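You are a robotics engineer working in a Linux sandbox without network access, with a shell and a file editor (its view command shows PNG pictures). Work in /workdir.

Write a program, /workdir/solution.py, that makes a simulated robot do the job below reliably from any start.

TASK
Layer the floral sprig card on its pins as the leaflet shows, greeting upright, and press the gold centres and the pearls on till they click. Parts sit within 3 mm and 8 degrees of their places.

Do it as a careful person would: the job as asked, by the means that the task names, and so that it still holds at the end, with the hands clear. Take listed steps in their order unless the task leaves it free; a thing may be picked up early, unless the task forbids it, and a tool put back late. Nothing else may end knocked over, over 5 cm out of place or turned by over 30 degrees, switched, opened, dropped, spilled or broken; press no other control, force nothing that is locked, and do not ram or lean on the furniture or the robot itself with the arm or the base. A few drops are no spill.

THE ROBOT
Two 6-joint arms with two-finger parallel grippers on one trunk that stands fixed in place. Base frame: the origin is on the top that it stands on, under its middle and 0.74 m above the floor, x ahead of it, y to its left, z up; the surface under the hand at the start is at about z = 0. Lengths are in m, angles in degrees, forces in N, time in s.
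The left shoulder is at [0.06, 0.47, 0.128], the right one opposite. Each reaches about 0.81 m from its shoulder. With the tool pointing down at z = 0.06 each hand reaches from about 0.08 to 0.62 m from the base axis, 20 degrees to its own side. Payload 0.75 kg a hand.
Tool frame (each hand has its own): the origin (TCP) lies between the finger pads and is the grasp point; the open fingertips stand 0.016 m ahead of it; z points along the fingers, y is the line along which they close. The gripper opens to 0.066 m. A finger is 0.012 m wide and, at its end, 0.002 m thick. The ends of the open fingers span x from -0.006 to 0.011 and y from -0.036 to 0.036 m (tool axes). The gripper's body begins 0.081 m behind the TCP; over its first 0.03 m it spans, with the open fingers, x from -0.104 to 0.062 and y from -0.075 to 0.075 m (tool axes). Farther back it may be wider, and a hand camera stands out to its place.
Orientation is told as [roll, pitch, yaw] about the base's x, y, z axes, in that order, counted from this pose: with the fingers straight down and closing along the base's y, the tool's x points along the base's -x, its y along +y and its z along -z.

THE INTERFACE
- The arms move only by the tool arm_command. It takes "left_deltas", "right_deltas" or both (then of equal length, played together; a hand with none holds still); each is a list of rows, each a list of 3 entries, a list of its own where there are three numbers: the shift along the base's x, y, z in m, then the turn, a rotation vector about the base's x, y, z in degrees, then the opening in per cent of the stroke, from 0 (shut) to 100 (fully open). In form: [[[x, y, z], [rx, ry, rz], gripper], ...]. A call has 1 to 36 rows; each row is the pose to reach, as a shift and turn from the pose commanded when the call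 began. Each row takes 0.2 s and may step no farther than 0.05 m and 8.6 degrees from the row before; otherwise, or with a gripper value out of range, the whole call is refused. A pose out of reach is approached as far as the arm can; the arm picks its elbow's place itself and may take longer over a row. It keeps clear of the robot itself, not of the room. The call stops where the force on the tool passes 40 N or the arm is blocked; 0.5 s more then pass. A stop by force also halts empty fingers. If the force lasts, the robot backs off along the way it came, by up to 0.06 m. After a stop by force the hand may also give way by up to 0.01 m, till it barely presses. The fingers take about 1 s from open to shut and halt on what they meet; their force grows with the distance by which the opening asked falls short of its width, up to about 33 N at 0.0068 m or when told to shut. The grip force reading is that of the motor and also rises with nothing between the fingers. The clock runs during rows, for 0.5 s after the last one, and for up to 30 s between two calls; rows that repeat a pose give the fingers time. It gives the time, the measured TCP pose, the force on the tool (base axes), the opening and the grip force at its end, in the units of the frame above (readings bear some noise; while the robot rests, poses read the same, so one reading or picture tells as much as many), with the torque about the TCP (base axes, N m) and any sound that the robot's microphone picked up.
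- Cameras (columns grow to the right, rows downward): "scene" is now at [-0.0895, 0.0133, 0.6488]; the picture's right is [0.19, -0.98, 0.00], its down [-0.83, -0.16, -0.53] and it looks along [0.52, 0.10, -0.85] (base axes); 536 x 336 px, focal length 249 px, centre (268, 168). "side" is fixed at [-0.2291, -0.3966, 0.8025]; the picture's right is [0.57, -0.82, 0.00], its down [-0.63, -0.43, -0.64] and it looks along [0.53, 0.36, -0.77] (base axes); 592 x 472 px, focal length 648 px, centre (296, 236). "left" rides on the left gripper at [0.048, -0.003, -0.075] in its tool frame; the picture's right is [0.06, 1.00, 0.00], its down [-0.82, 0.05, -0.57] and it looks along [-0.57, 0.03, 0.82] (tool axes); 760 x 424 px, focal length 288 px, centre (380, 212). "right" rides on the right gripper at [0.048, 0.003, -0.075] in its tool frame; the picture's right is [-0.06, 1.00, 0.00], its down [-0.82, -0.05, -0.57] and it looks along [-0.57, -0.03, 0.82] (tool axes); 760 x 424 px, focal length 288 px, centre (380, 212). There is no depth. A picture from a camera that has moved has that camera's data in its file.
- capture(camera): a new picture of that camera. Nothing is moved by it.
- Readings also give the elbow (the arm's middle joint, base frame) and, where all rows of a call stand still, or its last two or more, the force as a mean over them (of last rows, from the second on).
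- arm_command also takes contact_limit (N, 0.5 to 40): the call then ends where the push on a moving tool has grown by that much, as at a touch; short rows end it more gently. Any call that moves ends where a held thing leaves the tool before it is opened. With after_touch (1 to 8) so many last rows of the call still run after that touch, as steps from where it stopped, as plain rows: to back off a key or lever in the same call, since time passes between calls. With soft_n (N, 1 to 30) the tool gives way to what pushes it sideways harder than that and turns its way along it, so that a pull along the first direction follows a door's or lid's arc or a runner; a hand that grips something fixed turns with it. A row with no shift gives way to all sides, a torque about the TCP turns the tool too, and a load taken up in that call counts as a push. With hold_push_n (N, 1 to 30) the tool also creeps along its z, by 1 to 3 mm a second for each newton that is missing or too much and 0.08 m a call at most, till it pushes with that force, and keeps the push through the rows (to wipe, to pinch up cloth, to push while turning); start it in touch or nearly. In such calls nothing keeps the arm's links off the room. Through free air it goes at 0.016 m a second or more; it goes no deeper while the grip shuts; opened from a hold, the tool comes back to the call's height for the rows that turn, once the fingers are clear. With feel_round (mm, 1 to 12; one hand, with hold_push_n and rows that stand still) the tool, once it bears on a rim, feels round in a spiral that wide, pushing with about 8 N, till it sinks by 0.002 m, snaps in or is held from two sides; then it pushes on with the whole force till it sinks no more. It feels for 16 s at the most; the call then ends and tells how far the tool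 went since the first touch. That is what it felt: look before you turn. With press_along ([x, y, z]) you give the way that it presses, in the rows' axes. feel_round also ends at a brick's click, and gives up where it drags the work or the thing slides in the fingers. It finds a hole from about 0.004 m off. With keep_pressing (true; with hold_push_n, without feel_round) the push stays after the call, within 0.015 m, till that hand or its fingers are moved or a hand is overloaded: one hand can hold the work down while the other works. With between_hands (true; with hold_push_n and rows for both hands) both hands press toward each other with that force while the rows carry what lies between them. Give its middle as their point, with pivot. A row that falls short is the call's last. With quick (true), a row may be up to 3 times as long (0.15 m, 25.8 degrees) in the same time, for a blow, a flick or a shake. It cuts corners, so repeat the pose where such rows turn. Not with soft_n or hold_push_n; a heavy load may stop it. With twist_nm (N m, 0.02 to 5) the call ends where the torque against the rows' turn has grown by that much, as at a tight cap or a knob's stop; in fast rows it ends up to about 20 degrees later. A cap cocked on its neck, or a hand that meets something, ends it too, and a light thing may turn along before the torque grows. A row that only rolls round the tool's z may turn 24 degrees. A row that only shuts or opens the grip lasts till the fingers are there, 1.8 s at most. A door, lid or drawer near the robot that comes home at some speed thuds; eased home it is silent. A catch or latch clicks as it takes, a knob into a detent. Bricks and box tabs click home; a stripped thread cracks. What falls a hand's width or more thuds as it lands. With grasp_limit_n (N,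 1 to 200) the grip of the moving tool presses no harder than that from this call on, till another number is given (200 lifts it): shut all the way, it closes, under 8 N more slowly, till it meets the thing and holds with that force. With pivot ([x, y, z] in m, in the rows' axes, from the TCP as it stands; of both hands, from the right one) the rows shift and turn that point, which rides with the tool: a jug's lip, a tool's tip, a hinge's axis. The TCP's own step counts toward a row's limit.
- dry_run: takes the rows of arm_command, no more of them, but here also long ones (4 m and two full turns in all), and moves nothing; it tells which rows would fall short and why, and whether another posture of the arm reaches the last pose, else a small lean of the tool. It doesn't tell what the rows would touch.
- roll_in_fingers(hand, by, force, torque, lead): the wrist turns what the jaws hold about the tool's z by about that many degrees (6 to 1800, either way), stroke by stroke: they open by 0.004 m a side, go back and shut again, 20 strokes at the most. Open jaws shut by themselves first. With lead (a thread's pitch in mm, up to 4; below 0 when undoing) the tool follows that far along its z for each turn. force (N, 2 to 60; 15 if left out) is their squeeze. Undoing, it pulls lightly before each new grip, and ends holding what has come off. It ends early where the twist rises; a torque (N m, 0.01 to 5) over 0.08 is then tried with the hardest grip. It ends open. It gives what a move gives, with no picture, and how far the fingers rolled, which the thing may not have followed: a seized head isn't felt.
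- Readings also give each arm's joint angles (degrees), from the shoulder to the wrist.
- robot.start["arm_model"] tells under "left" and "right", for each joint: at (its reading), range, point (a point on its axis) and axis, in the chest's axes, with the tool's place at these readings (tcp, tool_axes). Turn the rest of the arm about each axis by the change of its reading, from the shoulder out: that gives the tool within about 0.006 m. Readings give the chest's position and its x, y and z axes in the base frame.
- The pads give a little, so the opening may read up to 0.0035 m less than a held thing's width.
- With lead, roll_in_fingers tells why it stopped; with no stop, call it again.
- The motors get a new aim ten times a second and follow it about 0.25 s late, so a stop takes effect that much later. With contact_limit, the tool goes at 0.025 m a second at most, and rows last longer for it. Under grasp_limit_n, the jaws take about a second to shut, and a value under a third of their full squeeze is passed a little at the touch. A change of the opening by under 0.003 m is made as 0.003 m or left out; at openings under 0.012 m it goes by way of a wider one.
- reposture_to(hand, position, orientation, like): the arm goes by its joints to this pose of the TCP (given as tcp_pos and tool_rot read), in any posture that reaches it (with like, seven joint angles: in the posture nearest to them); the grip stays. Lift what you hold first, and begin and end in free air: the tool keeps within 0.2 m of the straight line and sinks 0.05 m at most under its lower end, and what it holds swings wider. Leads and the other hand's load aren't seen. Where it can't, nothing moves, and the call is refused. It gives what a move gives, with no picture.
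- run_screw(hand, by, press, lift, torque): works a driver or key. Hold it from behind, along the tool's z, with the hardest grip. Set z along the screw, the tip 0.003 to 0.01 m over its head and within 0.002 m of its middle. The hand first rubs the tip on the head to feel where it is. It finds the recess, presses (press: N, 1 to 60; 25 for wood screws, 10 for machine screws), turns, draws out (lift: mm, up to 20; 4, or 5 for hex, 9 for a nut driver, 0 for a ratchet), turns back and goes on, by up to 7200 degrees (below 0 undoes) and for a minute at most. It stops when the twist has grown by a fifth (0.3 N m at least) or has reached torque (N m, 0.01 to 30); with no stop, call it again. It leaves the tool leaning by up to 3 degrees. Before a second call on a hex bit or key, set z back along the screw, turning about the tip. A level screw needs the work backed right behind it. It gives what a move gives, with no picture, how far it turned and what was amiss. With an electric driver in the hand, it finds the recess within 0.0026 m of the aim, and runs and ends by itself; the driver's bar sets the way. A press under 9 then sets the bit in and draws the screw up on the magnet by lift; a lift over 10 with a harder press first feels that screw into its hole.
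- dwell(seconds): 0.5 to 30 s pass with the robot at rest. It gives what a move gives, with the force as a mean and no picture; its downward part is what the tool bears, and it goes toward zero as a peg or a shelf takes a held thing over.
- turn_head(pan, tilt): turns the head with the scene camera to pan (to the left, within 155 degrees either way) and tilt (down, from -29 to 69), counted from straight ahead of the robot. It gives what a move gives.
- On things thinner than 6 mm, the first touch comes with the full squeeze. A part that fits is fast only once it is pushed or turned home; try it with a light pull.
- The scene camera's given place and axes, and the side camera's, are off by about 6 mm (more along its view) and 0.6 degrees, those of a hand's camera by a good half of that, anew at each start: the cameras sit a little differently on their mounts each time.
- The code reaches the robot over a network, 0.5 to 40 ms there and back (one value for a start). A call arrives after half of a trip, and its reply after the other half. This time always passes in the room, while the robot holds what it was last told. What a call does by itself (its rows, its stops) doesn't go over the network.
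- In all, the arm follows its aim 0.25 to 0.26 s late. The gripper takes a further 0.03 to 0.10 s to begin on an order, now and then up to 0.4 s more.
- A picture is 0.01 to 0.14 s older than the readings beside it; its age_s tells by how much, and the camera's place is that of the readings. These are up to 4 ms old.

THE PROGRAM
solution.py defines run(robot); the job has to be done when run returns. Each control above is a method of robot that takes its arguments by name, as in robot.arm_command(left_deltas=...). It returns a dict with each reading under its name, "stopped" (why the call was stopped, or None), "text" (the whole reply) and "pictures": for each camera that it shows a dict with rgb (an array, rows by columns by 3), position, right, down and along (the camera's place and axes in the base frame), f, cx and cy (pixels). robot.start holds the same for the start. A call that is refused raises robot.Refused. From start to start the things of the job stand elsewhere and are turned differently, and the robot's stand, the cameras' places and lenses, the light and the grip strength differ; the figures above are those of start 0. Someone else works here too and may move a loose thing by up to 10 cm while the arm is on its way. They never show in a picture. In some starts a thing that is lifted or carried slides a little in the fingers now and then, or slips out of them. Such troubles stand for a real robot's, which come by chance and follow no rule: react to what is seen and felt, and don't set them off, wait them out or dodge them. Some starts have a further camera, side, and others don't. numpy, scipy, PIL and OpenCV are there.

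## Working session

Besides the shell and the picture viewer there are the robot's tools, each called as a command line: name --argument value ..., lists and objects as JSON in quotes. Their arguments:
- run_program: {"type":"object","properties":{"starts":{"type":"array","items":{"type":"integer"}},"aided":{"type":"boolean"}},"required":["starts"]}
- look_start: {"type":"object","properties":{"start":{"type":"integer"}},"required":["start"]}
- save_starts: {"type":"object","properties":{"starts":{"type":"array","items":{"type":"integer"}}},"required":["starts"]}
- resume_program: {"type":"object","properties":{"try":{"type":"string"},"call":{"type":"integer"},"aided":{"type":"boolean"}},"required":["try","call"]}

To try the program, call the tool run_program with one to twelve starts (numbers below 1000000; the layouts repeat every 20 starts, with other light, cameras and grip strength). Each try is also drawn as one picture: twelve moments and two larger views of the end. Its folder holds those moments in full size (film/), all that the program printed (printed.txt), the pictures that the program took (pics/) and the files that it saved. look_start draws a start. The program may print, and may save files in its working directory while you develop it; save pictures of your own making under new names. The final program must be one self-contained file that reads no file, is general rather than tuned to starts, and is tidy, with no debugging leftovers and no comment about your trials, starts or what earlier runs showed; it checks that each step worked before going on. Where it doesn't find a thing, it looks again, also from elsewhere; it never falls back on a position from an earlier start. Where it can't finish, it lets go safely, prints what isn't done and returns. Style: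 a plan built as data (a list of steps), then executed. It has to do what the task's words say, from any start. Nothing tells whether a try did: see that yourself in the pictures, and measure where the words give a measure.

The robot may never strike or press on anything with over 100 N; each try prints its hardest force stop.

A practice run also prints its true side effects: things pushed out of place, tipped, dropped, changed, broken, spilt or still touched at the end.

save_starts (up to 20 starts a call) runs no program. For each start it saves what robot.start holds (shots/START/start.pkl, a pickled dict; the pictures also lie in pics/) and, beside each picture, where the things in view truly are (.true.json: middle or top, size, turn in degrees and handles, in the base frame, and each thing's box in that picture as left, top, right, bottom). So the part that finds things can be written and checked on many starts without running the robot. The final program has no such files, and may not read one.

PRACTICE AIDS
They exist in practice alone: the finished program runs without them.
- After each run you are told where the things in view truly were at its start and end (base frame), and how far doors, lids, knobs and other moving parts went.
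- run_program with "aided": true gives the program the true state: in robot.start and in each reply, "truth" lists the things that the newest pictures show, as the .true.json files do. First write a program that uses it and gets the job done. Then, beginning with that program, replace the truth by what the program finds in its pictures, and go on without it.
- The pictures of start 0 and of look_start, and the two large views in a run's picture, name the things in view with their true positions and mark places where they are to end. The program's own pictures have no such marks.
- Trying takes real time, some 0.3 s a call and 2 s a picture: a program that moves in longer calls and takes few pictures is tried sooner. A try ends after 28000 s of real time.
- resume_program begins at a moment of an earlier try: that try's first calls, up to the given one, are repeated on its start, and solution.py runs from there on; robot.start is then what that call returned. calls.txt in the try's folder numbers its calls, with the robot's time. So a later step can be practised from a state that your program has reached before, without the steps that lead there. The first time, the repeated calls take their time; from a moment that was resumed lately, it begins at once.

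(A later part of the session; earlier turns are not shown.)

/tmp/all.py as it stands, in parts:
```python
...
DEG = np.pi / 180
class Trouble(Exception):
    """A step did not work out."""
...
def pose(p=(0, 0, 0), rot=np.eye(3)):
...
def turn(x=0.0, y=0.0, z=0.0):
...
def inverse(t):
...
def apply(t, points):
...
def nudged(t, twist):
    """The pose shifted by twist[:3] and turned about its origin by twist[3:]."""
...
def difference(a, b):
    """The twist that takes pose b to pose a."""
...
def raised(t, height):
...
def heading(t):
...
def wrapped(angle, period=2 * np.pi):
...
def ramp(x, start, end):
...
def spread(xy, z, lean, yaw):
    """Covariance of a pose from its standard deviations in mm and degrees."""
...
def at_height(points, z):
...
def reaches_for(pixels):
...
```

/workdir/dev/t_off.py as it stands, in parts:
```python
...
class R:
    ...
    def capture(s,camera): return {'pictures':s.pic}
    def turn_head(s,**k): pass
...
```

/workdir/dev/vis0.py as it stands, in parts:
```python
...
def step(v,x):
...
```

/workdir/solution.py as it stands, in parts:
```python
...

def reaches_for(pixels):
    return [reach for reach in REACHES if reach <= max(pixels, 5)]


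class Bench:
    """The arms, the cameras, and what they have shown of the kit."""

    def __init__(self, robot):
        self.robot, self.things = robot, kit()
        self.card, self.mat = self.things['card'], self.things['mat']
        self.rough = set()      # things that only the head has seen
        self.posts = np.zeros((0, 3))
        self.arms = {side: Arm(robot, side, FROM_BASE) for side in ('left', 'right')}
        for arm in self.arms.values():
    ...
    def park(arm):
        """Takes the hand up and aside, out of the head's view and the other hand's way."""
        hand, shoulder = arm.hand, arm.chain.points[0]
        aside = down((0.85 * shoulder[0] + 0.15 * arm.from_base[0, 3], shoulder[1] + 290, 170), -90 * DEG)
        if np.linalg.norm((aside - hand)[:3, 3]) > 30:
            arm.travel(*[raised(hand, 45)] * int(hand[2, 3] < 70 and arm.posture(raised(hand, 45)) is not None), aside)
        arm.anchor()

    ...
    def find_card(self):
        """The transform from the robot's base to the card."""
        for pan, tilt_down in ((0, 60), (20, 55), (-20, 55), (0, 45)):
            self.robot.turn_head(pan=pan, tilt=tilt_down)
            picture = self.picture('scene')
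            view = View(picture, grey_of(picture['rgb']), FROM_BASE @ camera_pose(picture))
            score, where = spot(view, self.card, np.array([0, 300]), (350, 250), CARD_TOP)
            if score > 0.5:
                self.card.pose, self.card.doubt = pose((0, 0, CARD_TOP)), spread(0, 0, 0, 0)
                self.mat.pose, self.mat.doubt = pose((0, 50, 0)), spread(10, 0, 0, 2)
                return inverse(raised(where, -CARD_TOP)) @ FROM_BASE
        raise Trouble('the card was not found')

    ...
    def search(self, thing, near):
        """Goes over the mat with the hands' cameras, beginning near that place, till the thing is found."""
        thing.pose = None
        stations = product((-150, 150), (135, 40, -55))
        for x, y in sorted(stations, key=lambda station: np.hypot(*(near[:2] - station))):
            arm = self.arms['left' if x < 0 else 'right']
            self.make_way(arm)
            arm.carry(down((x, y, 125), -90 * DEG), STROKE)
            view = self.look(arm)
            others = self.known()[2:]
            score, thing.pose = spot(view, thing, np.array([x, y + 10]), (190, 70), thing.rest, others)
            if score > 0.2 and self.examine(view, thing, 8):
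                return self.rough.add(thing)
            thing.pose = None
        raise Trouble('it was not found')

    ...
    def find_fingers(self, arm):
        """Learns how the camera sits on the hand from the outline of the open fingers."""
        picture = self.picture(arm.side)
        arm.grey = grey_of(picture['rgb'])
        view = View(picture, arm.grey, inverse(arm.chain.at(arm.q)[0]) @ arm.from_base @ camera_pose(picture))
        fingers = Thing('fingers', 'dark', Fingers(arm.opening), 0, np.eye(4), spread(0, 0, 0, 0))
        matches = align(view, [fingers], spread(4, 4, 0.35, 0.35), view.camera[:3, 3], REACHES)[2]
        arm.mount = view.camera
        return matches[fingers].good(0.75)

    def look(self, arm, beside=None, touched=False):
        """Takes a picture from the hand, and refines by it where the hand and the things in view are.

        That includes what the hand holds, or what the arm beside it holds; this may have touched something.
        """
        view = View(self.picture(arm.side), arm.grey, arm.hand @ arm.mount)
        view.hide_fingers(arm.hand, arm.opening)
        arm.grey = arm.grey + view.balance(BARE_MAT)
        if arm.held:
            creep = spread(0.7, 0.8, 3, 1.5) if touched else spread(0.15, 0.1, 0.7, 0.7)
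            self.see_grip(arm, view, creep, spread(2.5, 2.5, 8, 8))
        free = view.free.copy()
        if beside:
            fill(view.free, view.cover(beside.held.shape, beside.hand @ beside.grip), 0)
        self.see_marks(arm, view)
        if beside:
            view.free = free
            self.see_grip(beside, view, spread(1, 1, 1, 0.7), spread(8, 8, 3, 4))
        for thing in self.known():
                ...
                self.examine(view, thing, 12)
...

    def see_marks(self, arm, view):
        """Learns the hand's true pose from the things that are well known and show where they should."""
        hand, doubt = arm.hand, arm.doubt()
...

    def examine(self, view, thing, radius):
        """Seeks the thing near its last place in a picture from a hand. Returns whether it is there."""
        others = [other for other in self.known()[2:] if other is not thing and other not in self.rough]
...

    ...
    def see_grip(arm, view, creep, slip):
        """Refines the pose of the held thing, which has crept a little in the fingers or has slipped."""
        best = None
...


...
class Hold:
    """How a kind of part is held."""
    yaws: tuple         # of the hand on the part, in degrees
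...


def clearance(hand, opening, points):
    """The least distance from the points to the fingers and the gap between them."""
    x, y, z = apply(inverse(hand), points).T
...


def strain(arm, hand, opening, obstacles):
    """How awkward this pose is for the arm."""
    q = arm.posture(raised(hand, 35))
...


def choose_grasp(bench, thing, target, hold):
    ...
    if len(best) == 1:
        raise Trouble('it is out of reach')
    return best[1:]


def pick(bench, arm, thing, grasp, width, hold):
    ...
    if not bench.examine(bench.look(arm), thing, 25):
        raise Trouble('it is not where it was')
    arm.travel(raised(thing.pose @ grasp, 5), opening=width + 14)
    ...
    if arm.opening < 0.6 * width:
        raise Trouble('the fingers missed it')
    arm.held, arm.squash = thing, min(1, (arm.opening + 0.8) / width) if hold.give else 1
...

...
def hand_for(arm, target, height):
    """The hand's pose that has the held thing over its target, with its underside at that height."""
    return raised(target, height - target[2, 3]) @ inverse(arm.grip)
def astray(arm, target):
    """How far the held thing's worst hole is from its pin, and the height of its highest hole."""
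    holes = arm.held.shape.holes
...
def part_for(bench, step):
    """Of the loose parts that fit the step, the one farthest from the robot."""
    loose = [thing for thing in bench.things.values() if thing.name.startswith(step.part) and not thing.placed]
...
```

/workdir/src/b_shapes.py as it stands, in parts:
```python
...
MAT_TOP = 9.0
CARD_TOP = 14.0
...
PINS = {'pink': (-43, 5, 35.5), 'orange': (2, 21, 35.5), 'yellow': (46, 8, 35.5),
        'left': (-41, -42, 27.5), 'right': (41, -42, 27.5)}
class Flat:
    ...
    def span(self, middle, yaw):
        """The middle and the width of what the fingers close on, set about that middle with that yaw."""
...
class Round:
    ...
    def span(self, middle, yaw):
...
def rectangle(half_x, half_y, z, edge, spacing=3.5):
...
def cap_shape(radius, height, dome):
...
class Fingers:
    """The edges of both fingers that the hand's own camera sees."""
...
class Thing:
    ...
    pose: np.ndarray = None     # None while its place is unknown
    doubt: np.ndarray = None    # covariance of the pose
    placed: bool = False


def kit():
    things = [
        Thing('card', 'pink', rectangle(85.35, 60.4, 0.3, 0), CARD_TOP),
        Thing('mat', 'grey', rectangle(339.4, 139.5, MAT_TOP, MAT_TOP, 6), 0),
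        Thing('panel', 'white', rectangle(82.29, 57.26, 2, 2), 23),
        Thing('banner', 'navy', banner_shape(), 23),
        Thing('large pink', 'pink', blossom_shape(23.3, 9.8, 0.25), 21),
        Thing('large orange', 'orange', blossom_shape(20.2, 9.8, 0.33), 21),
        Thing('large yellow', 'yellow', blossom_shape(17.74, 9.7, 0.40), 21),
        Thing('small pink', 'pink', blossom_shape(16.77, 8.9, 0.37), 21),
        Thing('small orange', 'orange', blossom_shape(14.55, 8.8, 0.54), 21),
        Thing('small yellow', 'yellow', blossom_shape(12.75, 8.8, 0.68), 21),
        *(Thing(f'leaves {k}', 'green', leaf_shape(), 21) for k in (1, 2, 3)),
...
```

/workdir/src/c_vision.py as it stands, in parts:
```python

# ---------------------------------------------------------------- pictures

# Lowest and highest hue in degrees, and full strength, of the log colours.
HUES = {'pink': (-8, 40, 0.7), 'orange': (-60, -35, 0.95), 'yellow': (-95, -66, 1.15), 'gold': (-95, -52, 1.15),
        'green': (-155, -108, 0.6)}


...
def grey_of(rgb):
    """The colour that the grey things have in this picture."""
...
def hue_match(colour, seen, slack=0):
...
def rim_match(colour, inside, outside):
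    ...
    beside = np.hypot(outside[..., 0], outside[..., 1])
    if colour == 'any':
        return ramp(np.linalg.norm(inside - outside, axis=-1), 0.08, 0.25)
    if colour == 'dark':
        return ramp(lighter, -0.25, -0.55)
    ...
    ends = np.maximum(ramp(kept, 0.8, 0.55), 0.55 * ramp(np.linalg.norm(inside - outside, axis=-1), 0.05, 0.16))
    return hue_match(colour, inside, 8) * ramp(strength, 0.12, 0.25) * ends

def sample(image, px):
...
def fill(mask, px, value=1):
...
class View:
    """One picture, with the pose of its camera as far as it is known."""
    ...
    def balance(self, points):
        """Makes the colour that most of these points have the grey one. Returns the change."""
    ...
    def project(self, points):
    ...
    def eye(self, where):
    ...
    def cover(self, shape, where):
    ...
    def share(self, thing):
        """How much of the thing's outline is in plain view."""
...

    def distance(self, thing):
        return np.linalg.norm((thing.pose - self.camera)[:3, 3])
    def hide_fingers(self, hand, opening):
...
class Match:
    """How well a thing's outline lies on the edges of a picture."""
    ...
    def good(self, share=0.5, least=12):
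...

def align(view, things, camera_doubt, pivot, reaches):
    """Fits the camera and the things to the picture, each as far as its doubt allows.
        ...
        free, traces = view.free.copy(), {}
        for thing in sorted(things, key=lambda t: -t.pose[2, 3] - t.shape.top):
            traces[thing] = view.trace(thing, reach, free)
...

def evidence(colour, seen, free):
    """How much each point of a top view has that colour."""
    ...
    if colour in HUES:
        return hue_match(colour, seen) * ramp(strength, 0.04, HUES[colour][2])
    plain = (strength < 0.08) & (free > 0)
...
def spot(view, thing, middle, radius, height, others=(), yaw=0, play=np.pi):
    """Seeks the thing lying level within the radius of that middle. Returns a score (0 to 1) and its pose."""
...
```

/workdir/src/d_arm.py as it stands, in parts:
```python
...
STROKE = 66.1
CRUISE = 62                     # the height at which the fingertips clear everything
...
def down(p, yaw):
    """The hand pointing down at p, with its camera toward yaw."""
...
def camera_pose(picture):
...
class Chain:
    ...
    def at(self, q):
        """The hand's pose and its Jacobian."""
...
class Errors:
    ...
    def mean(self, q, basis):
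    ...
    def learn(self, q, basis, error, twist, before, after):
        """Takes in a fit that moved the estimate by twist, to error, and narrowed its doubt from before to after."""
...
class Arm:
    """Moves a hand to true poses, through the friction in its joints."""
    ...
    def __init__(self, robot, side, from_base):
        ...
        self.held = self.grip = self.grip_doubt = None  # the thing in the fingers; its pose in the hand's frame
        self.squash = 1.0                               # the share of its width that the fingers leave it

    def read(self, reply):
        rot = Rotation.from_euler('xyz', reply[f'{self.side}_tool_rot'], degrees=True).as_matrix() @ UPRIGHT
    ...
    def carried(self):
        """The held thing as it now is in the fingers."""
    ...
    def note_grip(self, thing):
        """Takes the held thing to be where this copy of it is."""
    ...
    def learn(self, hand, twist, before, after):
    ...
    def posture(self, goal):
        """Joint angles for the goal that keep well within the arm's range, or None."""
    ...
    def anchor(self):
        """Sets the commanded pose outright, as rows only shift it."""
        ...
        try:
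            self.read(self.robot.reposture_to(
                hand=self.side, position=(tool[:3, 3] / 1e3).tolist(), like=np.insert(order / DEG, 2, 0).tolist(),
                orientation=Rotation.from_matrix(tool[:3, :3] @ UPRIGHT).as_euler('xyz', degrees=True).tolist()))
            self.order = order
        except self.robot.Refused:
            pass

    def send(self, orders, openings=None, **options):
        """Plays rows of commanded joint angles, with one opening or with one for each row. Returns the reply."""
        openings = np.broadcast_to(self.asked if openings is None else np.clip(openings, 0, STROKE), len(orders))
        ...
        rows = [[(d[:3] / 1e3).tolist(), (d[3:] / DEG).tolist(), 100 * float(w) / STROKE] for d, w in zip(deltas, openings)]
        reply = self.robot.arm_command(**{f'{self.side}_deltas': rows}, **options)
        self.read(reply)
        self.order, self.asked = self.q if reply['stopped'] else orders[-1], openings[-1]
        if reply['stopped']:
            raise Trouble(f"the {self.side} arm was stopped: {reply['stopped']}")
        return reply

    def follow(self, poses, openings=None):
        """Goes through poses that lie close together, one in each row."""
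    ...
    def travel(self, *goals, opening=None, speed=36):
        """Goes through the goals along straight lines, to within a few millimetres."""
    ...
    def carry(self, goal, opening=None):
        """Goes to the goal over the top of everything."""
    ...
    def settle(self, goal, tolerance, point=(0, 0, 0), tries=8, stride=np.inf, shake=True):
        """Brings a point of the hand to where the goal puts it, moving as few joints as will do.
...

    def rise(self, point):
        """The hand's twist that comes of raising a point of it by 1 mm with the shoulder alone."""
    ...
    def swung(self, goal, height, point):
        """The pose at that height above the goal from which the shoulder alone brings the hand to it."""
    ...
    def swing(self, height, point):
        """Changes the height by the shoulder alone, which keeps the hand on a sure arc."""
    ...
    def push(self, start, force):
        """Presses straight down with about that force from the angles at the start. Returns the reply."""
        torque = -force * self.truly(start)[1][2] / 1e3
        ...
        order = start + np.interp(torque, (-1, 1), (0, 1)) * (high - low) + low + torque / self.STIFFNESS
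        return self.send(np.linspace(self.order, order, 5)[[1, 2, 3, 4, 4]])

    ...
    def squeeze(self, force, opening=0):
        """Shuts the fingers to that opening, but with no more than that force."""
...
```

```bash
cd /workdir; cp -r src /tmp/src_v1; python3 - <<'E'
import re
def sub(f,a,b):
    s=open(f).read(); assert s.count(a)==1,(f,a,s.count(a)); open(f,'w').write(s.replace(a,b))
f='src/b_shapes.py'
sub(f,'''    doubt: np.ndarray = None    # covariance of the pose
    placed: bool = False
''','''    doubt: np.ndarray = None    # covariance of the pose
    last: tuple = (0, 135)      # where to begin to look for it
    slack: tuple = (0, 0)       # how far its height (mm) and its lean (degrees) may be off
    placed: bool = False

    @property
    def summit(self):
        return self.pose[2, 3] + self.shape.top
''')
f='src/c_vision.py'
sub(f,'''# Lowest and highest hue in degrees, and full strength, of the log colours.
HUES = {'pink': (-8, 40, 0.7), 'orange': (-60, -35, 0.95), 'yellow': (-95, -66, 1.15), 'gold': (-95, -52, 1.15),
        'green': (-155, -108, 0.6)}
''','''# Lowest and highest hue in degrees, and least and full strength, of the log colours.
HUES = {'pink': (-8, 40, 0.12, 0.7), 'orange': (-60, -35, 0.12, 0.95), 'yellow': (-95, -66, 0.12, 1.15),
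        'gold': (-95, -52, 0.42, 1.15), 'green': (-155, -108, 0.12, 0.6)}
''')
sub(f,'''    return hue_match(colour, inside, 8) * ramp(strength, 0.12, 0.25) * ends''','''    return hue_match(colour, inside, 8) * ramp(strength - HUES[colour][2], 0, 0.13) * ends''')
sub(f,'''ramp(strength, 0.04, HUES[colour][2])''','''ramp(strength + 0.08, *HUES[colour][2:])''')
sub(f,'''key=lambda t: -t.pose[2, 3] - t.shape.top)''','''key=lambda t: -t.summit)''')
sub(f,'''    if colour == 'any':
        return ramp(np.linalg.norm(inside - outside, axis=-1), 0.08, 0.25)
''','')
sub(f,'''    def distance(self, thing):''','''    def without(self, things):
        """This view with the things blanked out."""
        view = copy(self)
        view.free = self.free.copy()
        for thing in things:
            fill(view.free, self.cover(thing.shape, thing.pose), 0)
        return view

    def distance(self, thing):''')
sub(f,'''def evidence(colour''','''def fit(view, thing, pixels):
    """Fits one thing to a picture whose camera is known, from so many pixels away. Returns its match."""
    return align(view, [thing], spread(0, 0, 0, 0), np.zeros(3), reaches_for(pixels))[2][thing]


def evidence(colour''')
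sub(f,'''def align(view, things''','''def reaches_for(pixels):
    """How far to look for edges in each round of a fit."""
    return [reach for reach in (40, 28, 20, 14, 10, 7, 5, 3, 3) if reach <= max(pixels, 5)]


def align(view, things''')
open(f,'a').write('''

def ink_skew(view, thing):
    """Above 0 where the print's tall letters point to the thing's top, below 0 where it is upside down."""
    grid = np.stack(np.meshgrid(np.arange(-28, 28, 0.4), np.arange(-7, 7.1, 0.25)), -1)
    px = view.project(apply(thing.pose, at_height(grid.reshape(-1, 2), thing.shape.top))).reshape(grid.shape)
    light, free = sample(view.colours, px)[..., 2], sample(view.free, px).min(axis=0) > 0.5
    if free.sum() < 20:
        return 0
    dark, bright = np.percentile(light[:, free], (25, 95))
    ink = ramp(light[:, free], (dark + bright) / 2, bright).sum(axis=1)
    heights = grid[:, 0, 1] - np.average(grid[:, 0, 1], weights=ink + 1e-6)
    return np.average(heights ** 3, weights=ink + 1e-6) / np.average(heights ** 2, weights=ink + 1e-6) ** 1.5
''')
f='src/d_arm.py'
sub(f,'''        self.squash = 1.0                               # the share of its width that the fingers leave it
''','''        self.squash = 1.0                               # the share of its width that the fingers leave it
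        self.clicked = False                            # whether a click was heard in one of its moves
''')
sub(f,'''        """Plays rows of commanded joint angles, with one opening or with one for each row. Returns the reply."""''','''        """Plays rows of commanded joint angles, with one opening or with one for each row."""''')
sub(f,'''        reply = self.robot.arm_command(**{f'{self.side}_deltas': rows}, **options)
        self.read(reply)
''','''        try:
            reply = self.robot.arm_command(**{f'{self.side}_deltas': rows}, **options)
        except self.robot.Refused as refusal:
            raise Trouble(f'the {self.side} arm refused a move: {refusal}') from None
        self.read(reply)
        self.clicked |= any(sound in str(reply.get('heard')) for sound in ('click', 'snap'))
''')
sub(f,'''stopped: {reply['stopped']}")
        return reply
''','''stopped: {reply['stopped']}")
''')
sub(f,'''from the angles at the start. Returns the reply."""''','''from the angles at the start."""''')
sub(f,'''        return self.send(np.linspace(self.order''','''        self.send(np.linspace(self.order''')
sub(f,'''        try:
            self.read(self.robot.reposture_to(''','''        with suppress(self.robot.Refused):
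            self.read(self.robot.reposture_to(''')
sub(f,'''            self.order = order
        except self.robot.Refused:
            pass
''','''            self.order = order
''')
sub(f,'''    def rise(self, point):''','''    def lift(self, height):
        """Rises straight up in small steps, as is needed to come off a pin. Returns whether the hand followed."""
        goal = raised(self.hand, height)
        self.settle(goal, (2, 2.5, 3, 3), stride=3.5, tries=3 + int(height / 3), shake=False)
        return goal[2, 3] - self.hand[2, 3] < max(2.5, height / 2)

    def rise(self, point):''')
E
cat > src/e_bench.py <<'E'


# ---------------------------------------------------------------- keeping track of things

FROM_BASE = pose(rot=turn(z=90 * DEG))
BARE_MAT = np.array([(x, y, MAT_TOP) for x in range(-330, 331, 6) for y in range(-82, 183, 6)
                     if abs(y) > 75 or x > 100 or -135 < x < -100])
POST = cap_shape(6.5, 13, 0.1)
LOOKALIKES = {'gold': 'yellow', 'yellow': 'gold'}


class Bench:
    """The arms, the cameras, and what they have shown of the kit."""

    def __init__(self, robot):
        self.robot, self.things = robot, kit()
        self.card, self.mat = self.things['card'], self.things['mat']
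        self.arms = {side: Arm(robot, side, FROM_BASE) for side in ('left', 'right')}
        self.rough = set()              # things that have yet to be seen closely
        self.posts = np.zeros((0, 3))   # points of the stands that parts were taken from

    def picture(self, camera):
        return self.robot.capture(camera=camera)['pictures'][camera]

    def parts(self):
        return [thing for thing in self.things.values() if thing not in (self.card, self.mat)]

    def known(self, besides=None):
        """The parts that lie in known places."""
        held = [arm.held for arm in self.arms.values()]
        return [thing for thing in self.parts() if thing.pose is not None and thing not in held and thing is not besides]

    def floor(self, point):
        """The height of the top under that point."""
        if np.all(abs(point[:2]) < (85, 60)):
            return CARD_TOP + 2.3 * self.things['panel'].placed
        return MAT_TOP * np.all(abs(point[:2] - self.mat.pose[:2, 3]) < (340, 140))

    def lose(self, thing, last):
        thing.pose, thing.last, thing.slack, thing.placed = None, last[:2], (6, 10), False

    @staticmethod
    def park(arm):
        """Takes the hand up and aside, out of the head's view and the other hand's way."""
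        hand, shoulder = arm.hand, arm.chain.points[0]
        aside = down((0.85 * shoulder[0] + 0.15 * arm.from_base[0, 3], shoulder[1] + 290, 170), -90 * DEG)
        if np.linalg.norm((aside - hand)[:3, 3]) > 30:
            arm.travel(*[raised(hand, 45)] * int(hand[2, 3] < 70 and arm.posture(raised(hand, 45)) is not None), aside)
        arm.anchor()

    def make_way(self, arm):
        for other in self.arms.values():
            if other is not arm and abs(other.hand[0, 3]) < 330:
                self.park(other)

    def get_ready(self):
        """Finds the card and the kit, and learns where the hands truly are."""
        for arm in self.arms.values():
            self.park(arm)
        self.survey(*self.find_card())
        for arm in self.arms.values():
            self.find_fingers(arm)
            self.tour(arm)

    def find_card(self):
        """Makes the card's frame that of the arms. Returns the head's picture and its camera's pose."""
        for pan, tilt_down in ((0, 60), (20, 55), (-20, 55), (0, 45)):
            self.robot.turn_head(pan=pan, tilt=tilt_down)
            picture = self.picture('scene')
            view = View(picture, grey_of(picture['rgb']), FROM_BASE @ camera_pose(picture))
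            score, where = spot(view, self.card, np.array([0, 300]), (350, 250), CARD_TOP)
            if score > 0.5:
                from_base = inverse(raised(where, -CARD_TOP)) @ FROM_BASE
                for side, old in list(self.arms.items()):
                    arm = self.arms[side] = Arm(self.robot, side, from_base)
                    arm.q, arm.order = old.q, old.order
                self.card.pose, self.card.doubt = pose((0, 0, CARD_TOP)), spread(0, 0, 0, 0)
                self.mat.pose, self.mat.doubt = pose((0, 50, 0)), spread(10, 0, 0, 2)
                return picture, from_base @ camera_pose(picture)
        raise Trouble('the card was not found')

    def survey(self, picture, camera):
        """Seeks the cut-outs in the head's picture, in which the caps are too small to tell."""
        view = View(picture, grey_of(picture['rgb']), camera)
        align(view, [self.card, self.mat], spread(15, 5, 0.6, 3), np.zeros(3), reaches_for(14))
        self.mat.doubt = spread(2, 0, 0, 0.4)
        on_mat = np.zeros_like(view.free)
        fill(on_mat, view.cover(self.mat.shape, self.mat.pose))
        fill(on_mat, view.cover(rectangle(100, 75, 0, 0), self.card.pose), 0)
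        view.free *= on_mat
        for thing in self.parts():
            if isinstance(thing.shape, Flat):
                score, where = spot(view, thing, self.mat.pose[:3, 3], (330, 135), thing.rest, self.known())
                if score > 0.1:
                    thing.pose, thing.doubt = where, spread(4, 0, 0, 5)
                    self.rough.add(thing)

    def find_fingers(self, arm):
        """Learns how the camera sits on the hand from the outline of the open fingers."""
        self.make_way(arm)
        for x, y in ((120, 60), (200, 40), (0, 20)):
            arm.travel(down((x * np.sign(arm.chain.points[0, 0]), y, 150), -90 * DEG), opening=STROKE)
            picture = self.picture(arm.side)
            arm.grey = grey_of(picture['rgb'])
            view = View(picture, arm.grey, inverse(arm.chain.at(arm.q)[0]) @ arm.from_base @ camera_pose(picture))
            fingers = Thing('fingers', 'dark', Fingers(arm.opening), 0, np.eye(4), spread(0, 0, 0, 0))
            if align(view, [fingers], spread(4, 4, 0.35, 0.35), view.camera[:3, 3], reaches_for(40))[2][fingers].good(0.7):
                arm.mount = view.camera
                return
        raise Trouble(f'the {arm.side} camera does not show its fingers')

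    def tour(self, arm):
        """Looks at the card from two sides and then at the arm's half of the mat."""
        self.make_way(arm)
        side = np.sign(arm.chain.points[0, 0])
        for x, y, z, yaw in ((20, -10, 90, 20), (60, 0, 60, 90), (170, 40, 75, 70), (150, 135, 125, 0)):
            arm.travel(down((side * x, y, z), (side * yaw - 90) * DEG), opening=STROKE)
            view = self.look(arm)
        for thing in self.parts():
            if thing.pose is None:
                self.discover(view, thing, arm.hand[:3, 3], (220, 62))

    def discover(self, view, thing, middle, radius):
        """Seeks a thing whose place is unknown in a picture from a hand. Returns whether it was found."""
        alike = [other for other in self.known() if other.colour in (thing.colour, LOOKALIKES.get(thing.colour))]
        for height in dict.fromkeys((thing.rest, MAT_TOP)):
            score, thing.pose = spot(view, thing, middle, radius, height, alike)
            if score > 0.25 and self.examine(view, thing, 8):
                self.rough.add(thing)
                return True
        thing.pose = None
        return False

    def search(self, thing):
        """Goes over the mat with the hands' cameras, beginning where the thing last was, till it is found."""
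        stations = sorted(product((-170, 170), (135, 45, -45)), key=lambda station: np.hypot(*np.subtract(thing.last, station)))
        for x, y in [np.clip(thing.last, (-300, -45), (300, 135)), *stations]:
            arm, goal = self.arms['left' if x < 0 else 'right'], down((x, y, 130), np.sign(60.5 - y) * 90 * DEG)
            if arm.posture(goal) is not None:
                self.make_way(arm)
                arm.carry(goal, STROKE)
                if self.discover(self.look(arm), thing, np.array([x, y]), (220, min(110, 200 - y))):
                    return
        raise Trouble('it was not found')

    def look(self, arm, beside=None, touched=False):
        """Takes a picture from the hand, and refines by it where the hand and the things in view are.

        That includes what the hand holds, or what the arm beside it holds; this may have touched something.
        """
        view = View(self.picture(arm.side), arm.grey, arm.hand @ arm.mount)
        view.hide_fingers(arm.hand, arm.opening)
        arm.grey = arm.grey + view.balance(BARE_MAT)
        if arm.held:
            creep = spread(0.7, 0.8, 3, 1.5) if touched else spread(0.15, 0.1, 0.7, 0.7)
            self.see_grip(arm, view, creep, spread(2.5, 2.5, 8, 8))
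        self.see_marks(arm, view.without([other.carried() for other in (arm, beside) if other and other.held]))
        view.camera = arm.hand @ arm.mount
        if beside:
            self.see_grip(beside, view, spread(1, 1, 1, 0.7), spread(8, 8, 3, 4))
        rest = view.without([other.carried() for other in (arm, beside) if other and other.held])
        for thing in self.known():
            if thing in self.rough and rest.share(thing) > 0.9 and view.distance(thing) < 220:
                self.examine(rest, thing, 12)
        return view

    def see_marks(self, arm, view):
        """Learns the hand's true pose from the things that are well known and show where they should."""
        hand, doubt = arm.hand, arm.doubt()
        unsure = np.sqrt(np.diag(doubt)) * view.focal
        reaches = reaches_for(4 * (unsure[:3].max() / (hand[2, 3] + 80) + unsure[3:].max()))
        fixed = [self.card, self.mat]
        marks = [thing for thing in fixed + self.known() if thing not in self.rough and view.share(thing) > 0]
        amiss = []
        while marks:
            trials = [replace(t, doubt=t.doubt + spread(0.06, 0, 0, 0.1) * (t not in fixed)) for t in marks]
            twist, left, matches = align(view, trials, doubt, hand[:3, 3], reaches)
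            view.matches.update(zip(marks, matches.values()))
            poor = [t for t in marks if view.matches[t].shown > 20 and not view.matches[t].good(0.3, 0)]
            if not poor:
                for thing, trial in zip(marks, trials):
                    thing.pose, thing.doubt = trial.pose, trial.doubt
                if sum(match.hits for match in matches.values()) > 80:
                    self.rough.update(thing for thing in amiss if thing not in fixed and not thing.placed)
                return arm.learn(nudged(hand, twist), twist, doubt, left)
            view.camera, amiss = hand @ arm.mount, amiss + poor
            marks = [thing for thing in marks if thing not in poor]

    def examine(self, view, thing, radius):
        """Seeks the thing near its last place in a picture from a hand. Returns whether it is there."""
        others = [other for other in self.known(thing) if other not in self.rough]
        clear = view.without([other for other in others if other.summit > thing.summit + 1])
        period, yaw = thing.shape.period, heading(thing.pose)
        starts = [thing.pose]
        if not thing.placed:
            alike = [other for other in others if other.colour in (thing.colour, LOOKALIKES.get(thing.colour))]
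            score, where = spot(clear, thing, thing.pose[:3, 3], radius, thing.pose[2, 3], alike, yaw, radius / 16)
            starts += [where] * int(score > 0.15)
        elif len(thing.shape.holes) == 1:
            starts += [thing.pose @ pose(rot=turn(z=angle)) for angle in np.arange(8 * DEG, period - 4 * DEG, 8 * DEG)]
        best, match = None, Match()
        for start in starts:
            trial = replace(thing, pose=start, doubt=spread(1.5, *thing.slack, 5 * (period > 1)))
            found = fit(clear, trial, 7)
            if found.good(0.45) and found.hits > 1.1 * match.hits:
                best, match = trial, found
            if match.good(0.75):
                break
        view.matches[thing] = match
        if best is None:
            return False
        thing.pose, thing.doubt = best.pose, best.doubt + spread(0.3, 0, 0, 0.3)
        self.rough.discard(thing)
        return True

    @staticmethod
    def see_grip(arm, view, creep, slip):
        """Refines the pose of the held thing, which has crept a little in the fingers or has slipped."""
        best = None
        for doubt, pixels in ((creep, 5), (slip, 20)):
            trial = arm.carried()
            trial.doubt += doubt
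            match = fit(view, trial, pixels)
            if best is None or match.hits > 1.15 * view.matches[arm.held].hits + 3:
                best, view.matches[arm.held] = trial, match
        arm.note_grip(best)
E
cat > src/f_panel.py <<'E'


# ---------------------------------------------------------------- the panel

HALF_PANEL = 82.3
WATCH = down((-45, -12, 125), -90 * DEG)


def under_edge(frame, edge, slope, opening):
    """The right hand, sloping down to the left, with an edge (x, z in the frame) on its lower finger."""
    slope = slope * DEG
    x, z = edge - 13 * np.array([np.cos(slope), np.sin(slope)]) + opening / 2 * np.array([-np.sin(slope), np.cos(slope)])
    return frame @ pose((x, 0, z), turn(y=np.pi / 2 - slope)) @ down((0, 0, 0), -90 * DEG)


def take_panel(bench, panel):
    """Lifts the panel's right edge with one finger until the fingers can shut on its faces."""
    arm, helper = bench.arms['right'], bench.arms['left']
    bench.make_way(helper)
    helper.carry(down(panel.pose[:3, 3] + [30, -10, 90], -90 * DEG))
    find_again(bench, helper, panel)
    bench.park(helper)

    def hand(out, up, slope, opening):
        edge = apply(panel.pose, (HALF_PANEL, 0, 0))
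        return under_edge(pose(edge, turn(z=heading(panel.pose))), np.array([out, up]), slope, opening)

    arm.travel(hand(60, 60, 50, 40), opening=40)
    bench.look(arm)
    arm.travel(hand(20, 25, 50, 40), speed=25)
    bench.look(arm)
    arm.travel(hand(17, 7, 50, 40))
    if not bench.look(arm).matches[panel].good(0.3):
        raise Trouble('it is not where it was')
    arm.settle(hand(15, 1.5, 50, 40), (2.5, 1, 2, 3), stride=4, shake=False)
    arm.follow([hand(out, 1.5, 50, 40) for out in np.linspace(13, 0, 6)])
    begin = min(2 * HALF_PANEL * panel.pose[2, 0], 50)
    heights, shares = np.linspace(begin + 3, 56, 24), np.linspace(0, 1, 24)
    slopes, openings = 50 - 26 * shares, 40 - 24 * shares
    inward = 14 * (heights ** 2 - begin ** 2) / 57 ** 2
    arm.follow([hand(-i, h - begin, s, w) for i, h, s, w in zip(inward, heights, slopes, openings)], openings)
    openings = np.linspace(14, 2, 7)
    arm.follow([hand(-inward[-1], 56 - begin, 24, w) for w in openings], openings)
    arm.squeeze(20)
    if not 0.3 < arm.opening < 4:
        raise Trouble('the fingers missed it')
    flat = inverse(under_edge(np.eye(4), np.array([HALF_PANEL, 0]), 0, 2))
    arm.held, arm.grip, arm.grip_doubt, arm.squash, arm.origin = panel, flat, spread(3, 3, 2, 2), 1.0, arm.hand
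    arm.travel(raised(arm.hand, 45), speed=15)


def thread_panel(bench, panel):
    """Sets the sloping panel on its first pin, while the left hand's camera watches."""
    arm, helper = bench.arms['right'], bench.arms['left']
    *pin, top = PINS['pink']

    def goal(height):
        return pose((*pin, height), turn(y=-20.5 * DEG)) @ pose(-panel.shape.holes[0]) @ inverse(arm.grip)

    def hole():
        return apply(arm.grip, panel.shape.holes[0])

    def check(depth=-np.inf):
        if not bench.look(helper, arm).matches[panel].good():
            raise Trouble('it does not show in the fingers')
        x, y, z = apply(arm.hand, hole()) - PINS['pink']
        if depth > 0 and (np.hypot(x, y) > 2 or z > -depth):
            raise Trouble('it missed its pin')

    arm.travel(goal(top + 38), goal(top + 20), speed=15)
    helper.travel(WATCH)
    for height, tolerance in ((10, (1.5, 2, 1.5, 0.8)), (3, (0.7, 1, 1.5, 0.6)), (3, (0.6, 1, 1.5, 0.6))):
        check()
        arm.settle(arm.swung(goal(top - 1), height + 1, hole()), tolerance, hole())
    check()
    arm.swing(top - 4 - apply(arm.hand, hole())[2], hole())
    check()
    arm.settle(goal(29), (1.5, 1, 2, 1), hole(), stride=3, tries=4, shake=False)
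    check(depth=3.5)


def lower_panel(bench):
    """Lets the panel's right edge down on the lower finger, and draws the finger out."""
    arm = bench.arms['right']
    arm.held = None
    angles = np.linspace(20.5, 5, 26)
    edges = [(PINS['pink'][0] - 39.3 * np.cos(a) + 2 * HALF_PANEL * np.cos(a), CARD_TOP + 2 * HALF_PANEL * np.sin(a)) for a in angles * DEG]
    slopes, openings = np.interp(angles, (5, 20.5), (50, 20.5)), np.interp(angles, (5, 19, 20.5), (40, 14, 8))
    arm.follow([under_edge(np.eye(4), np.array(e), s, w) for e, s, w in zip(edges, slopes, openings)], openings)
    arm.follow([under_edge(np.eye(4), np.add(edges[-1], (out, 0)), 50, 40) for out in np.linspace(2, 20, 10)])
    arm.travel(raised(arm.hand, 50), speed=15)


def lay_panel(bench, step, panel):
    if bench.arms['right'].held is not panel:
        take_panel(bench, panel)
    thread_panel(bench, panel)
    panel.pose, panel.slack = step.target(panel), (2, 2)
    bench.rough.add(panel)
    lower_panel(bench)
    verify(bench, bench.arms['left'], panel, step.target(panel))
E
cat > src/g_parts.py <<'E'


# ---------------------------------------------------------------- taking and threading the small parts

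BODY = np.array([(x, y * side, -97) for x, y in ((-107, 40), (-30, 75), (25, 75), (62, 25)) for side in (1, -1)])


@dataclass
class Hold:
    """How a kind of part is held."""
    yaws: tuple         # of the hand on the part, in degrees
    height: float       # of the fingertips above the part's underside
    force: float
    drop: float = 0     # how far above its seat it is let go
    give: float = 0     # for a springy part: by how much it is squeezed


def clearance(hand, opening, points):
    """The least distance from the points to the fingers and the gap between them."""
    x, y, z = apply(inverse(hand), points).T
    back = np.maximum(-z, 0)
    outside = [np.maximum(x - 4.85 - 0.19 * back, -4.85 - 0.375 * back - x), abs(y) - opening / 2 - 2.14 - 0.49 * back, z]
    return np.linalg.norm(np.maximum(outside, 0), axis=0).min(initial=99)


def strain(arm, hand, opening, obstacles):
    """How awkward this pose is for the arm."""
    q = arm.posture(raised(hand, 35))
    if q is None:
        return np.inf
    body = apply(hand, BODY)
    to_leaflet = np.min(215 + 0.45 * body[:, 2] - body[:, 1])
    return (ramp(q[2], 55 * DEG, 22 * DEG) + 0.2 * abs(q[5]) + 10 * ramp(to_leaflet, 12, -10)
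            + 10 * ramp(clearance(hand, opening, obstacles), 7, 0) ** 2)


def symmetries(thing):
    """The turns that leave the thing looking the same."""
    period = 2 * np.pi if thing.shape.printed else max(thing.shape.period, 20 * DEG)
    return [pose(rot=turn(z=angle)) for angle in np.arange(round(2 * np.pi / period)) * period]


def obstacles_round(bench, thing, where):
    """Points of what the fingers might meet when they hold the thing there."""
    points = np.vstack([bench.posts, *(apply(other.pose, other.shape.points) for other in bench.known(thing))])
    return points[np.linalg.norm((points - where[:3, 3])[:, :2], axis=1) > 8]


def choose_grasp(bench, thing, target, hold):
    """The arm, the hand's pose on the thing, and the thing's width there."""
    turns, best = symmetries(thing), (np.inf,)
    here, there = (obstacles_round(bench, thing, where) for where in (thing.pose, target))
    for lean, yaw, arm in product((0, 6, -6, 12, -12, 18, -18), np.multiply(hold.yaws, DEG), bench.arms.values()):
        if abs(lean) / 20 >= best[0]:
            break
        middle, width = thing.shape.span(np.array([0, 0, hold.height]), yaw)
        grasp = down(middle, yaw) @ pose(rot=turn(y=lean * DEG))
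        picks = [strain(arm, thing.pose @ t @ grasp, width + 14, here) for t in turns]
        places = [strain(arm, raised(target, hold.drop) @ t @ grasp, width + 8, there) for t in turns]
        cost = min(picks) + min(places) + abs(lean) / 20
        if cost < best[0]:
            best = cost, arm, turns[np.argmin(picks)] @ grasp, width
    if len(best) == 1:
        raise Trouble('it is out of reach')
    return best[1:]


def choose_target(bench, arm, target, hold):
    """The target, turned by the held thing's symmetry to suit the hand."""
    there = obstacles_round(bench, arm.held, target)
    return min((target @ t for t in symmetries(arm.held)),
               key=lambda turned: strain(arm, raised(turned, hold.drop) @ inverse(arm.grip), arm.opening + 9, there))


def find_again(bench, arm, thing):
    """Looks at a thing that the hand has come for, which may have been moved meanwhile."""
    view = bench.look(arm)
    if not bench.examine(view, thing, 25):
        bench.lose(thing, thing.pose[:3, 3])
        raise Trouble('it is not where it was')
    return view


def pick(bench, step, thing):
    """Takes the thing from where it lies. Returns the arm that holds it."""
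    hold = step.hold
    arm, grasp, width = choose_grasp(bench, thing, step.target(thing), hold)

    def goal():
        hand = thing.pose @ grasp
        return raised(hand, max(0, bench.floor(hand[:3, 3]) + 0.2 + 4.85 * abs(hand[2, 0]) - hand[2, 3]))

    bench.make_way(arm)
    arm.carry(raised(goal(), 35), 60)
    view = find_again(bench, arm, thing)
    if thing.shape.printed and ink_skew(view, thing) < -0.15:
        thing.pose = thing.pose @ pose(rot=turn(z=np.pi))
        raise Trouble('it lies the other way round')
    arm.travel(raised(goal(), 5), opening=width + 14)
    if not bench.look(arm).matches[thing].good(0.35):
        raise Trouble('it is not where it was')
    arm.settle(goal(), (0.9, 1, 2, 2), tries=4)
    arm.squeeze(hold.force, width - hold.give if hold.give else 0)
    if not 0.6 * width < arm.opening < width + 4:
        raise Trouble('the fingers missed it')
    if thing.rest > MAT_TOP and not any(thing.slack):
        bench.posts = np.vstack([bench.posts, *(POST.points + [x, y, MAT_TOP] for x, y, _ in apply(thing.pose, thing.shape.holes))])
    arm.held, arm.origin = thing, arm.hand
    arm.squash = min(1, (arm.opening + 0.8) / width) if hold.give else 1
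    arm.note_grip(replace(thing, doubt=spread(0.8, 0.4, 2, 2) + thing.doubt))
    arm.grip[1, 3] = inverse(grasp)[1, 3]
    if not arm.lift(step.top + 4 - thing.pose[2, 3] if thing.placed else 8):
        arm.held = None
        raise Trouble('it would not come up')
    thing.placed = False
    arm.travel(raised(arm.hand, 20))
    check_grip(bench, arm)
    return arm


def fetch(bench, step, thing):
    """Brings the thing over its pins. Returns the arm that holds it and the thing's target."""
    arm = next((arm for arm in bench.arms.values() if arm.held is thing), None) or pick(bench, step, thing)
    target = choose_target(bench, arm, step.target(thing), step.hold)
    arm.carry(hand_for(arm, target, step.top + 8))
    return arm, target


def check_grip(bench, arm, touched=False):
    if not bench.look(arm, touched=touched).matches[arm.held].good(0.35):
        raise Trouble('it does not show in the fingers')


def hand_for(arm, target, height):
    """The hand's pose that has the held thing over its target, with its underside at that height."""
    return raised(target, height - target[2, 3]) @ inverse(arm.grip)


def astray(arm, target):
    """How far the held thing's worst hole is from its pin, and the height of its highest hole."""
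    holes = arm.held.shape.holes
    now = apply(arm.hand @ arm.grip, holes)
    return np.linalg.norm((now - apply(target, holes))[:, :2], axis=1).max(), now[:, 2].max()


def enter(bench, arm, target, top):
    """Aims the held thing from just above its pins, and lowers it over their tips."""
    lever = max(np.linalg.norm(arm.held.shape.holes, axis=1).max(), 10)
    tolerance = (0.6, 1, min(2, 60 / lever), 25 / lever)
    for _ in range(5):
        check_grip(bench, arm)
        before, point = arm.q, arm.grip[:3, 3]
        met = arm.settle(arm.swung(hand_for(arm, target, top - 0.5), 3, point), tolerance, point, tries=6)
        if met and abs(arm.q - before).max() < 0.35 * DEG:
            break
    arm.swing(top - 3 - (arm.hand @ arm.grip)[2, 3], arm.grip[:3, 3])


def slide_down(bench, arm, target, top, depth):
    """Takes the held thing down its pins, to that depth under their tops. Returns whether it is on them."""
    for sunk in np.linspace(3, depth, 2 + int(depth / 10)):
        arm.settle(hand_for(arm, target, top - sunk), (1.5, 1.2, 3, 3), arm.grip[:3, 3], 4, stride=3.5, shake=False)
        check_grip(bench, arm, touched=True)
        off, height = astray(arm, target)
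        if off > 2 or height > top - sunk + 2:
            return off <= 2 and height < top - 5
    return True


def let_go(arm):
    arm.held = None
    arm.fingers(arm.opening + 9)
    arm.lift(6)
    arm.travel(raised(arm.hand, 25))
    arm.fingers(60)


def verify(bench, arm, thing, target):
    """Looks whether the thing that was let go lies in its place."""
    thing.placed = True
    bench.rough.add(thing)
    view = bench.look(arm)
    if thing in bench.rough and not bench.examine(view, thing, 0):
        bench.lose(thing, target[:3, 3])
        raise Trouble('it is not on its pins')
    error = difference(thing.pose, target)
    yaw = wrapped(heading(thing.pose) - heading(target), thing.shape.period) * (thing.shape.period > 1)
    if np.hypot(*error[:2]) > 2.5 or error[2] > 3 or abs(yaw) > 5 * DEG:
        raise Trouble('it sits askew')


def lay(bench, step, thing):
    """Threads a cut-out on its pins."""
    arm, target = fetch(bench, step, thing)
    enter(bench, arm, target, step.top)
    if not slide_down(bench, arm, target, step.top, step.top - step.seat - step.hold.drop):
        raise Trouble('it missed its pins')
    thing.pose, thing.slack, thing.placed = target, (1.5, 3), True
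    let_go(arm)
    verify(bench, arm, thing, target)


def press_on(bench, step, thing):
    """Sets a cap on its pin and presses ever harder till it clicks."""
    arm, target = fetch(bench, step, thing)
    arm.clicked = False
    enter(bench, arm, target, step.top)
    start = arm.q
    for force in (3, 6, 10, 14, 18, 22, 26, 30, 34):
        if arm.clicked or (force > 6 and astray(arm, target)[1] > step.top - 2.5):
            break
        with suppress(Trouble):     # a cap that snaps on is reported as having left the fingers
            arm.push(start, force)
    if arm.clicked:
        thing.pose, thing.doubt, thing.placed, arm.held = target, spread(0.5, 1, 2, 0), True, None
    arm.push(arm.q, 0)
    if not arm.clicked:
        raise Trouble('it did not click')
    let_go(arm)
E
cat > src/h_plan.py <<'E'


# ---------------------------------------------------------------- the plan

@dataclass
class Step:
    action: object
    part: str
    hold: Hold
    pins: tuple
    seat: float         # height of the part's underside when it is home
    angle: float = 0    # degrees
    thing: Thing = None

    @property
    def top(self):
        return max(PINS[pin][2] for pin in self.pins)

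    def target(self, thing):
        middle = np.mean([PINS[pin] for pin in self.pins], axis=0) - thing.shape.holes.mean(axis=0)
        return pose((*middle[:2], self.seat), turn(z=self.angle * DEG))

    def __str__(self):
        return self.part + f' ({self.pins[0]} pin)' * (len(self.pins) == 1)


STEM = Hold((0, 180), -1.5, 7, drop=3.5)
LEAVES = Hold((0,), -1.5, 6, drop=3.5)
LARGE = Hold((-18, 18), 3.5, 12, drop=2.8, give=5)
SMALL = Hold((-18, 18), 4, 12, drop=4, give=3.5)
BANNER = Hold((0, 180), -0.5, 8, drop=3)
CAP = Hold((0,), 5.5, 30)

PLAN = [
    Step(lay_panel, 'panel', None, tuple(PINS), 14.3),
    Step(lay, 'stem', STEM, ('pink', 'orange', 'yellow'), 16.3),
    Step(lay, 'leaves', LEAVES, ('pink',), 19.4, 108),
    Step(lay, 'leaves', LEAVES, ('orange',), 19.4, 82),
    Step(lay, 'leaves', LEAVES, ('yellow',), 19.4, 64.6),
    Step(lay, 'large pink', LARGE, ('pink',), 21.9, 0),
    Step(lay, 'large orange', LARGE, ('orange',), 21.9, 18),
    Step(lay, 'large yellow', LARGE, ('yellow',), 21.9, 36),
    Step(lay, 'small pink', SMALL, ('pink',), 25.6, 36),
    Step(lay, 'small orange', SMALL, ('orange',), 25.6, 54),
    Step(lay, 'small yellow', SMALL, ('yellow',), 25.6, 0),
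    Step(press_on, 'centre', CAP, ('pink',), 29.3),
    Step(press_on, 'centre', CAP, ('orange',), 29.3),
    Step(press_on, 'centre', CAP, ('yellow',), 29.3),
    Step(lay, 'banner', BANNER, ('left', 'right'), 16.3),
    Step(press_on, 'pearl', CAP, ('left',), 21.3),
    Step(press_on, 'pearl', CAP, ('right',), 21.3),
]
TRIES = 8


def part_for(bench, step):
    """Of the loose parts that fit the step, the one farthest from the robot."""
    loose = [thing for thing in bench.parts() if thing.name.startswith(step.part) and not thing.placed]
    return max(loose, key=lambda thing: -np.inf if thing.pose is None else thing.pose[1, 3])


def regroup(bench):
    """Takes the hands back from the work, and sees what they still hold."""
    for arm in bench.arms.values():
        with suppress(Trouble):
            if arm.hand[2, 3] < CRUISE - 15:
                if not arm.held:
                    arm.fingers(arm.opening + 9)
                if arm.held or arm.hand[2, 2] < -0.9:
                    arm.lift(max(6, 44 - arm.hand[2, 3]))
                else:
                    arm.travel(arm.hand @ pose((0, 0, -30)), speed=10)
        if arm.held:
            by_feel = arm.held.name == 'panel'
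            if arm.opening < 0.3 or not (by_feel or bench.look(arm, touched=True).matches[arm.held].good(0.35)):
                bench.lose(arm.held, (arm.hand @ arm.grip)[:3, 3])
                arm.held = None


def carry_out(bench, step):
    for attempt in range(TRIES):
        try:
            step.thing = step.thing or part_for(bench, step)
            if step.thing.pose is None:
                bench.search(step.thing)
            return step.action(bench, step, step.thing)
        except Trouble as trouble:
            print(f'{step}: {trouble}')
            regroup(bench)
    raise Trouble(f'{step} failed {TRIES} times')


def leave(bench):
    """Sets down what is still held where it was taken from, and takes the hands away."""
    for arm in bench.arms.values():
        with suppress(Trouble):
            if arm.held:
                arm.carry(raised(arm.origin, 6))
                let_go(arm)
        with suppress(Trouble):
            bench.park(arm)


def run(robot):
    bench, steps = Bench(robot), [replace(step) for step in PLAN]
    try:
        bench.get_ready()
        while steps:
            carry_out(bench, steps[0])
            print(f'{steps.pop(0)}: done')
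    except Trouble as trouble:
        print(f'Gave up: {trouble}. Not done: {", ".join(map(str, steps))}.')
    finally:
        leave(bench)
E
python3 - <<'E'
def sub(f,a,b):
    s=open(f).read(); assert s.count(a)==1,(f,a,s.count(a)); open(f,'w').write(s.replace(a,b))
sub('/workdir/src/d_arm.py','''        self.clicked = False  ''','''        self.origin = None                              # the hand's pose when it took the thing
        self.clicked = False  ''')
E
```

```text
(no output)
```

```bash
cd /workdir; df -h . | tail -1; du -sh runs runs/023_start0/*; ls runs/023_start0/pics | head -8; head -12 runs/023_start0/calls.txt | cut -c1-200; tail -3 runs/023_start0/calls.txt | cut -c1-200
```

```text
/dev/vda        252G  2.0G   80G   3% /
528M	runs
406_right.json
406_right.png
408_right.json
408_right.png
410_right.json
410_right.png
422_right.json
422_right.png
1 3.4 s arm_command
2 4.1 s reposture_to
3 6.0 s arm_command
4 6.8 s reposture_to
5 7.9 s turn_head
6 7.9 s capture
7 8.8 s reposture_to
8 9.5 s reposture_to
9 9.5 s capture
10 10.3 s capture
11 10.4 s capture
12 14.4 s arm_command
487 597.4 s arm_command
488 597.4 s capture
489 599.8 s arm_command
```

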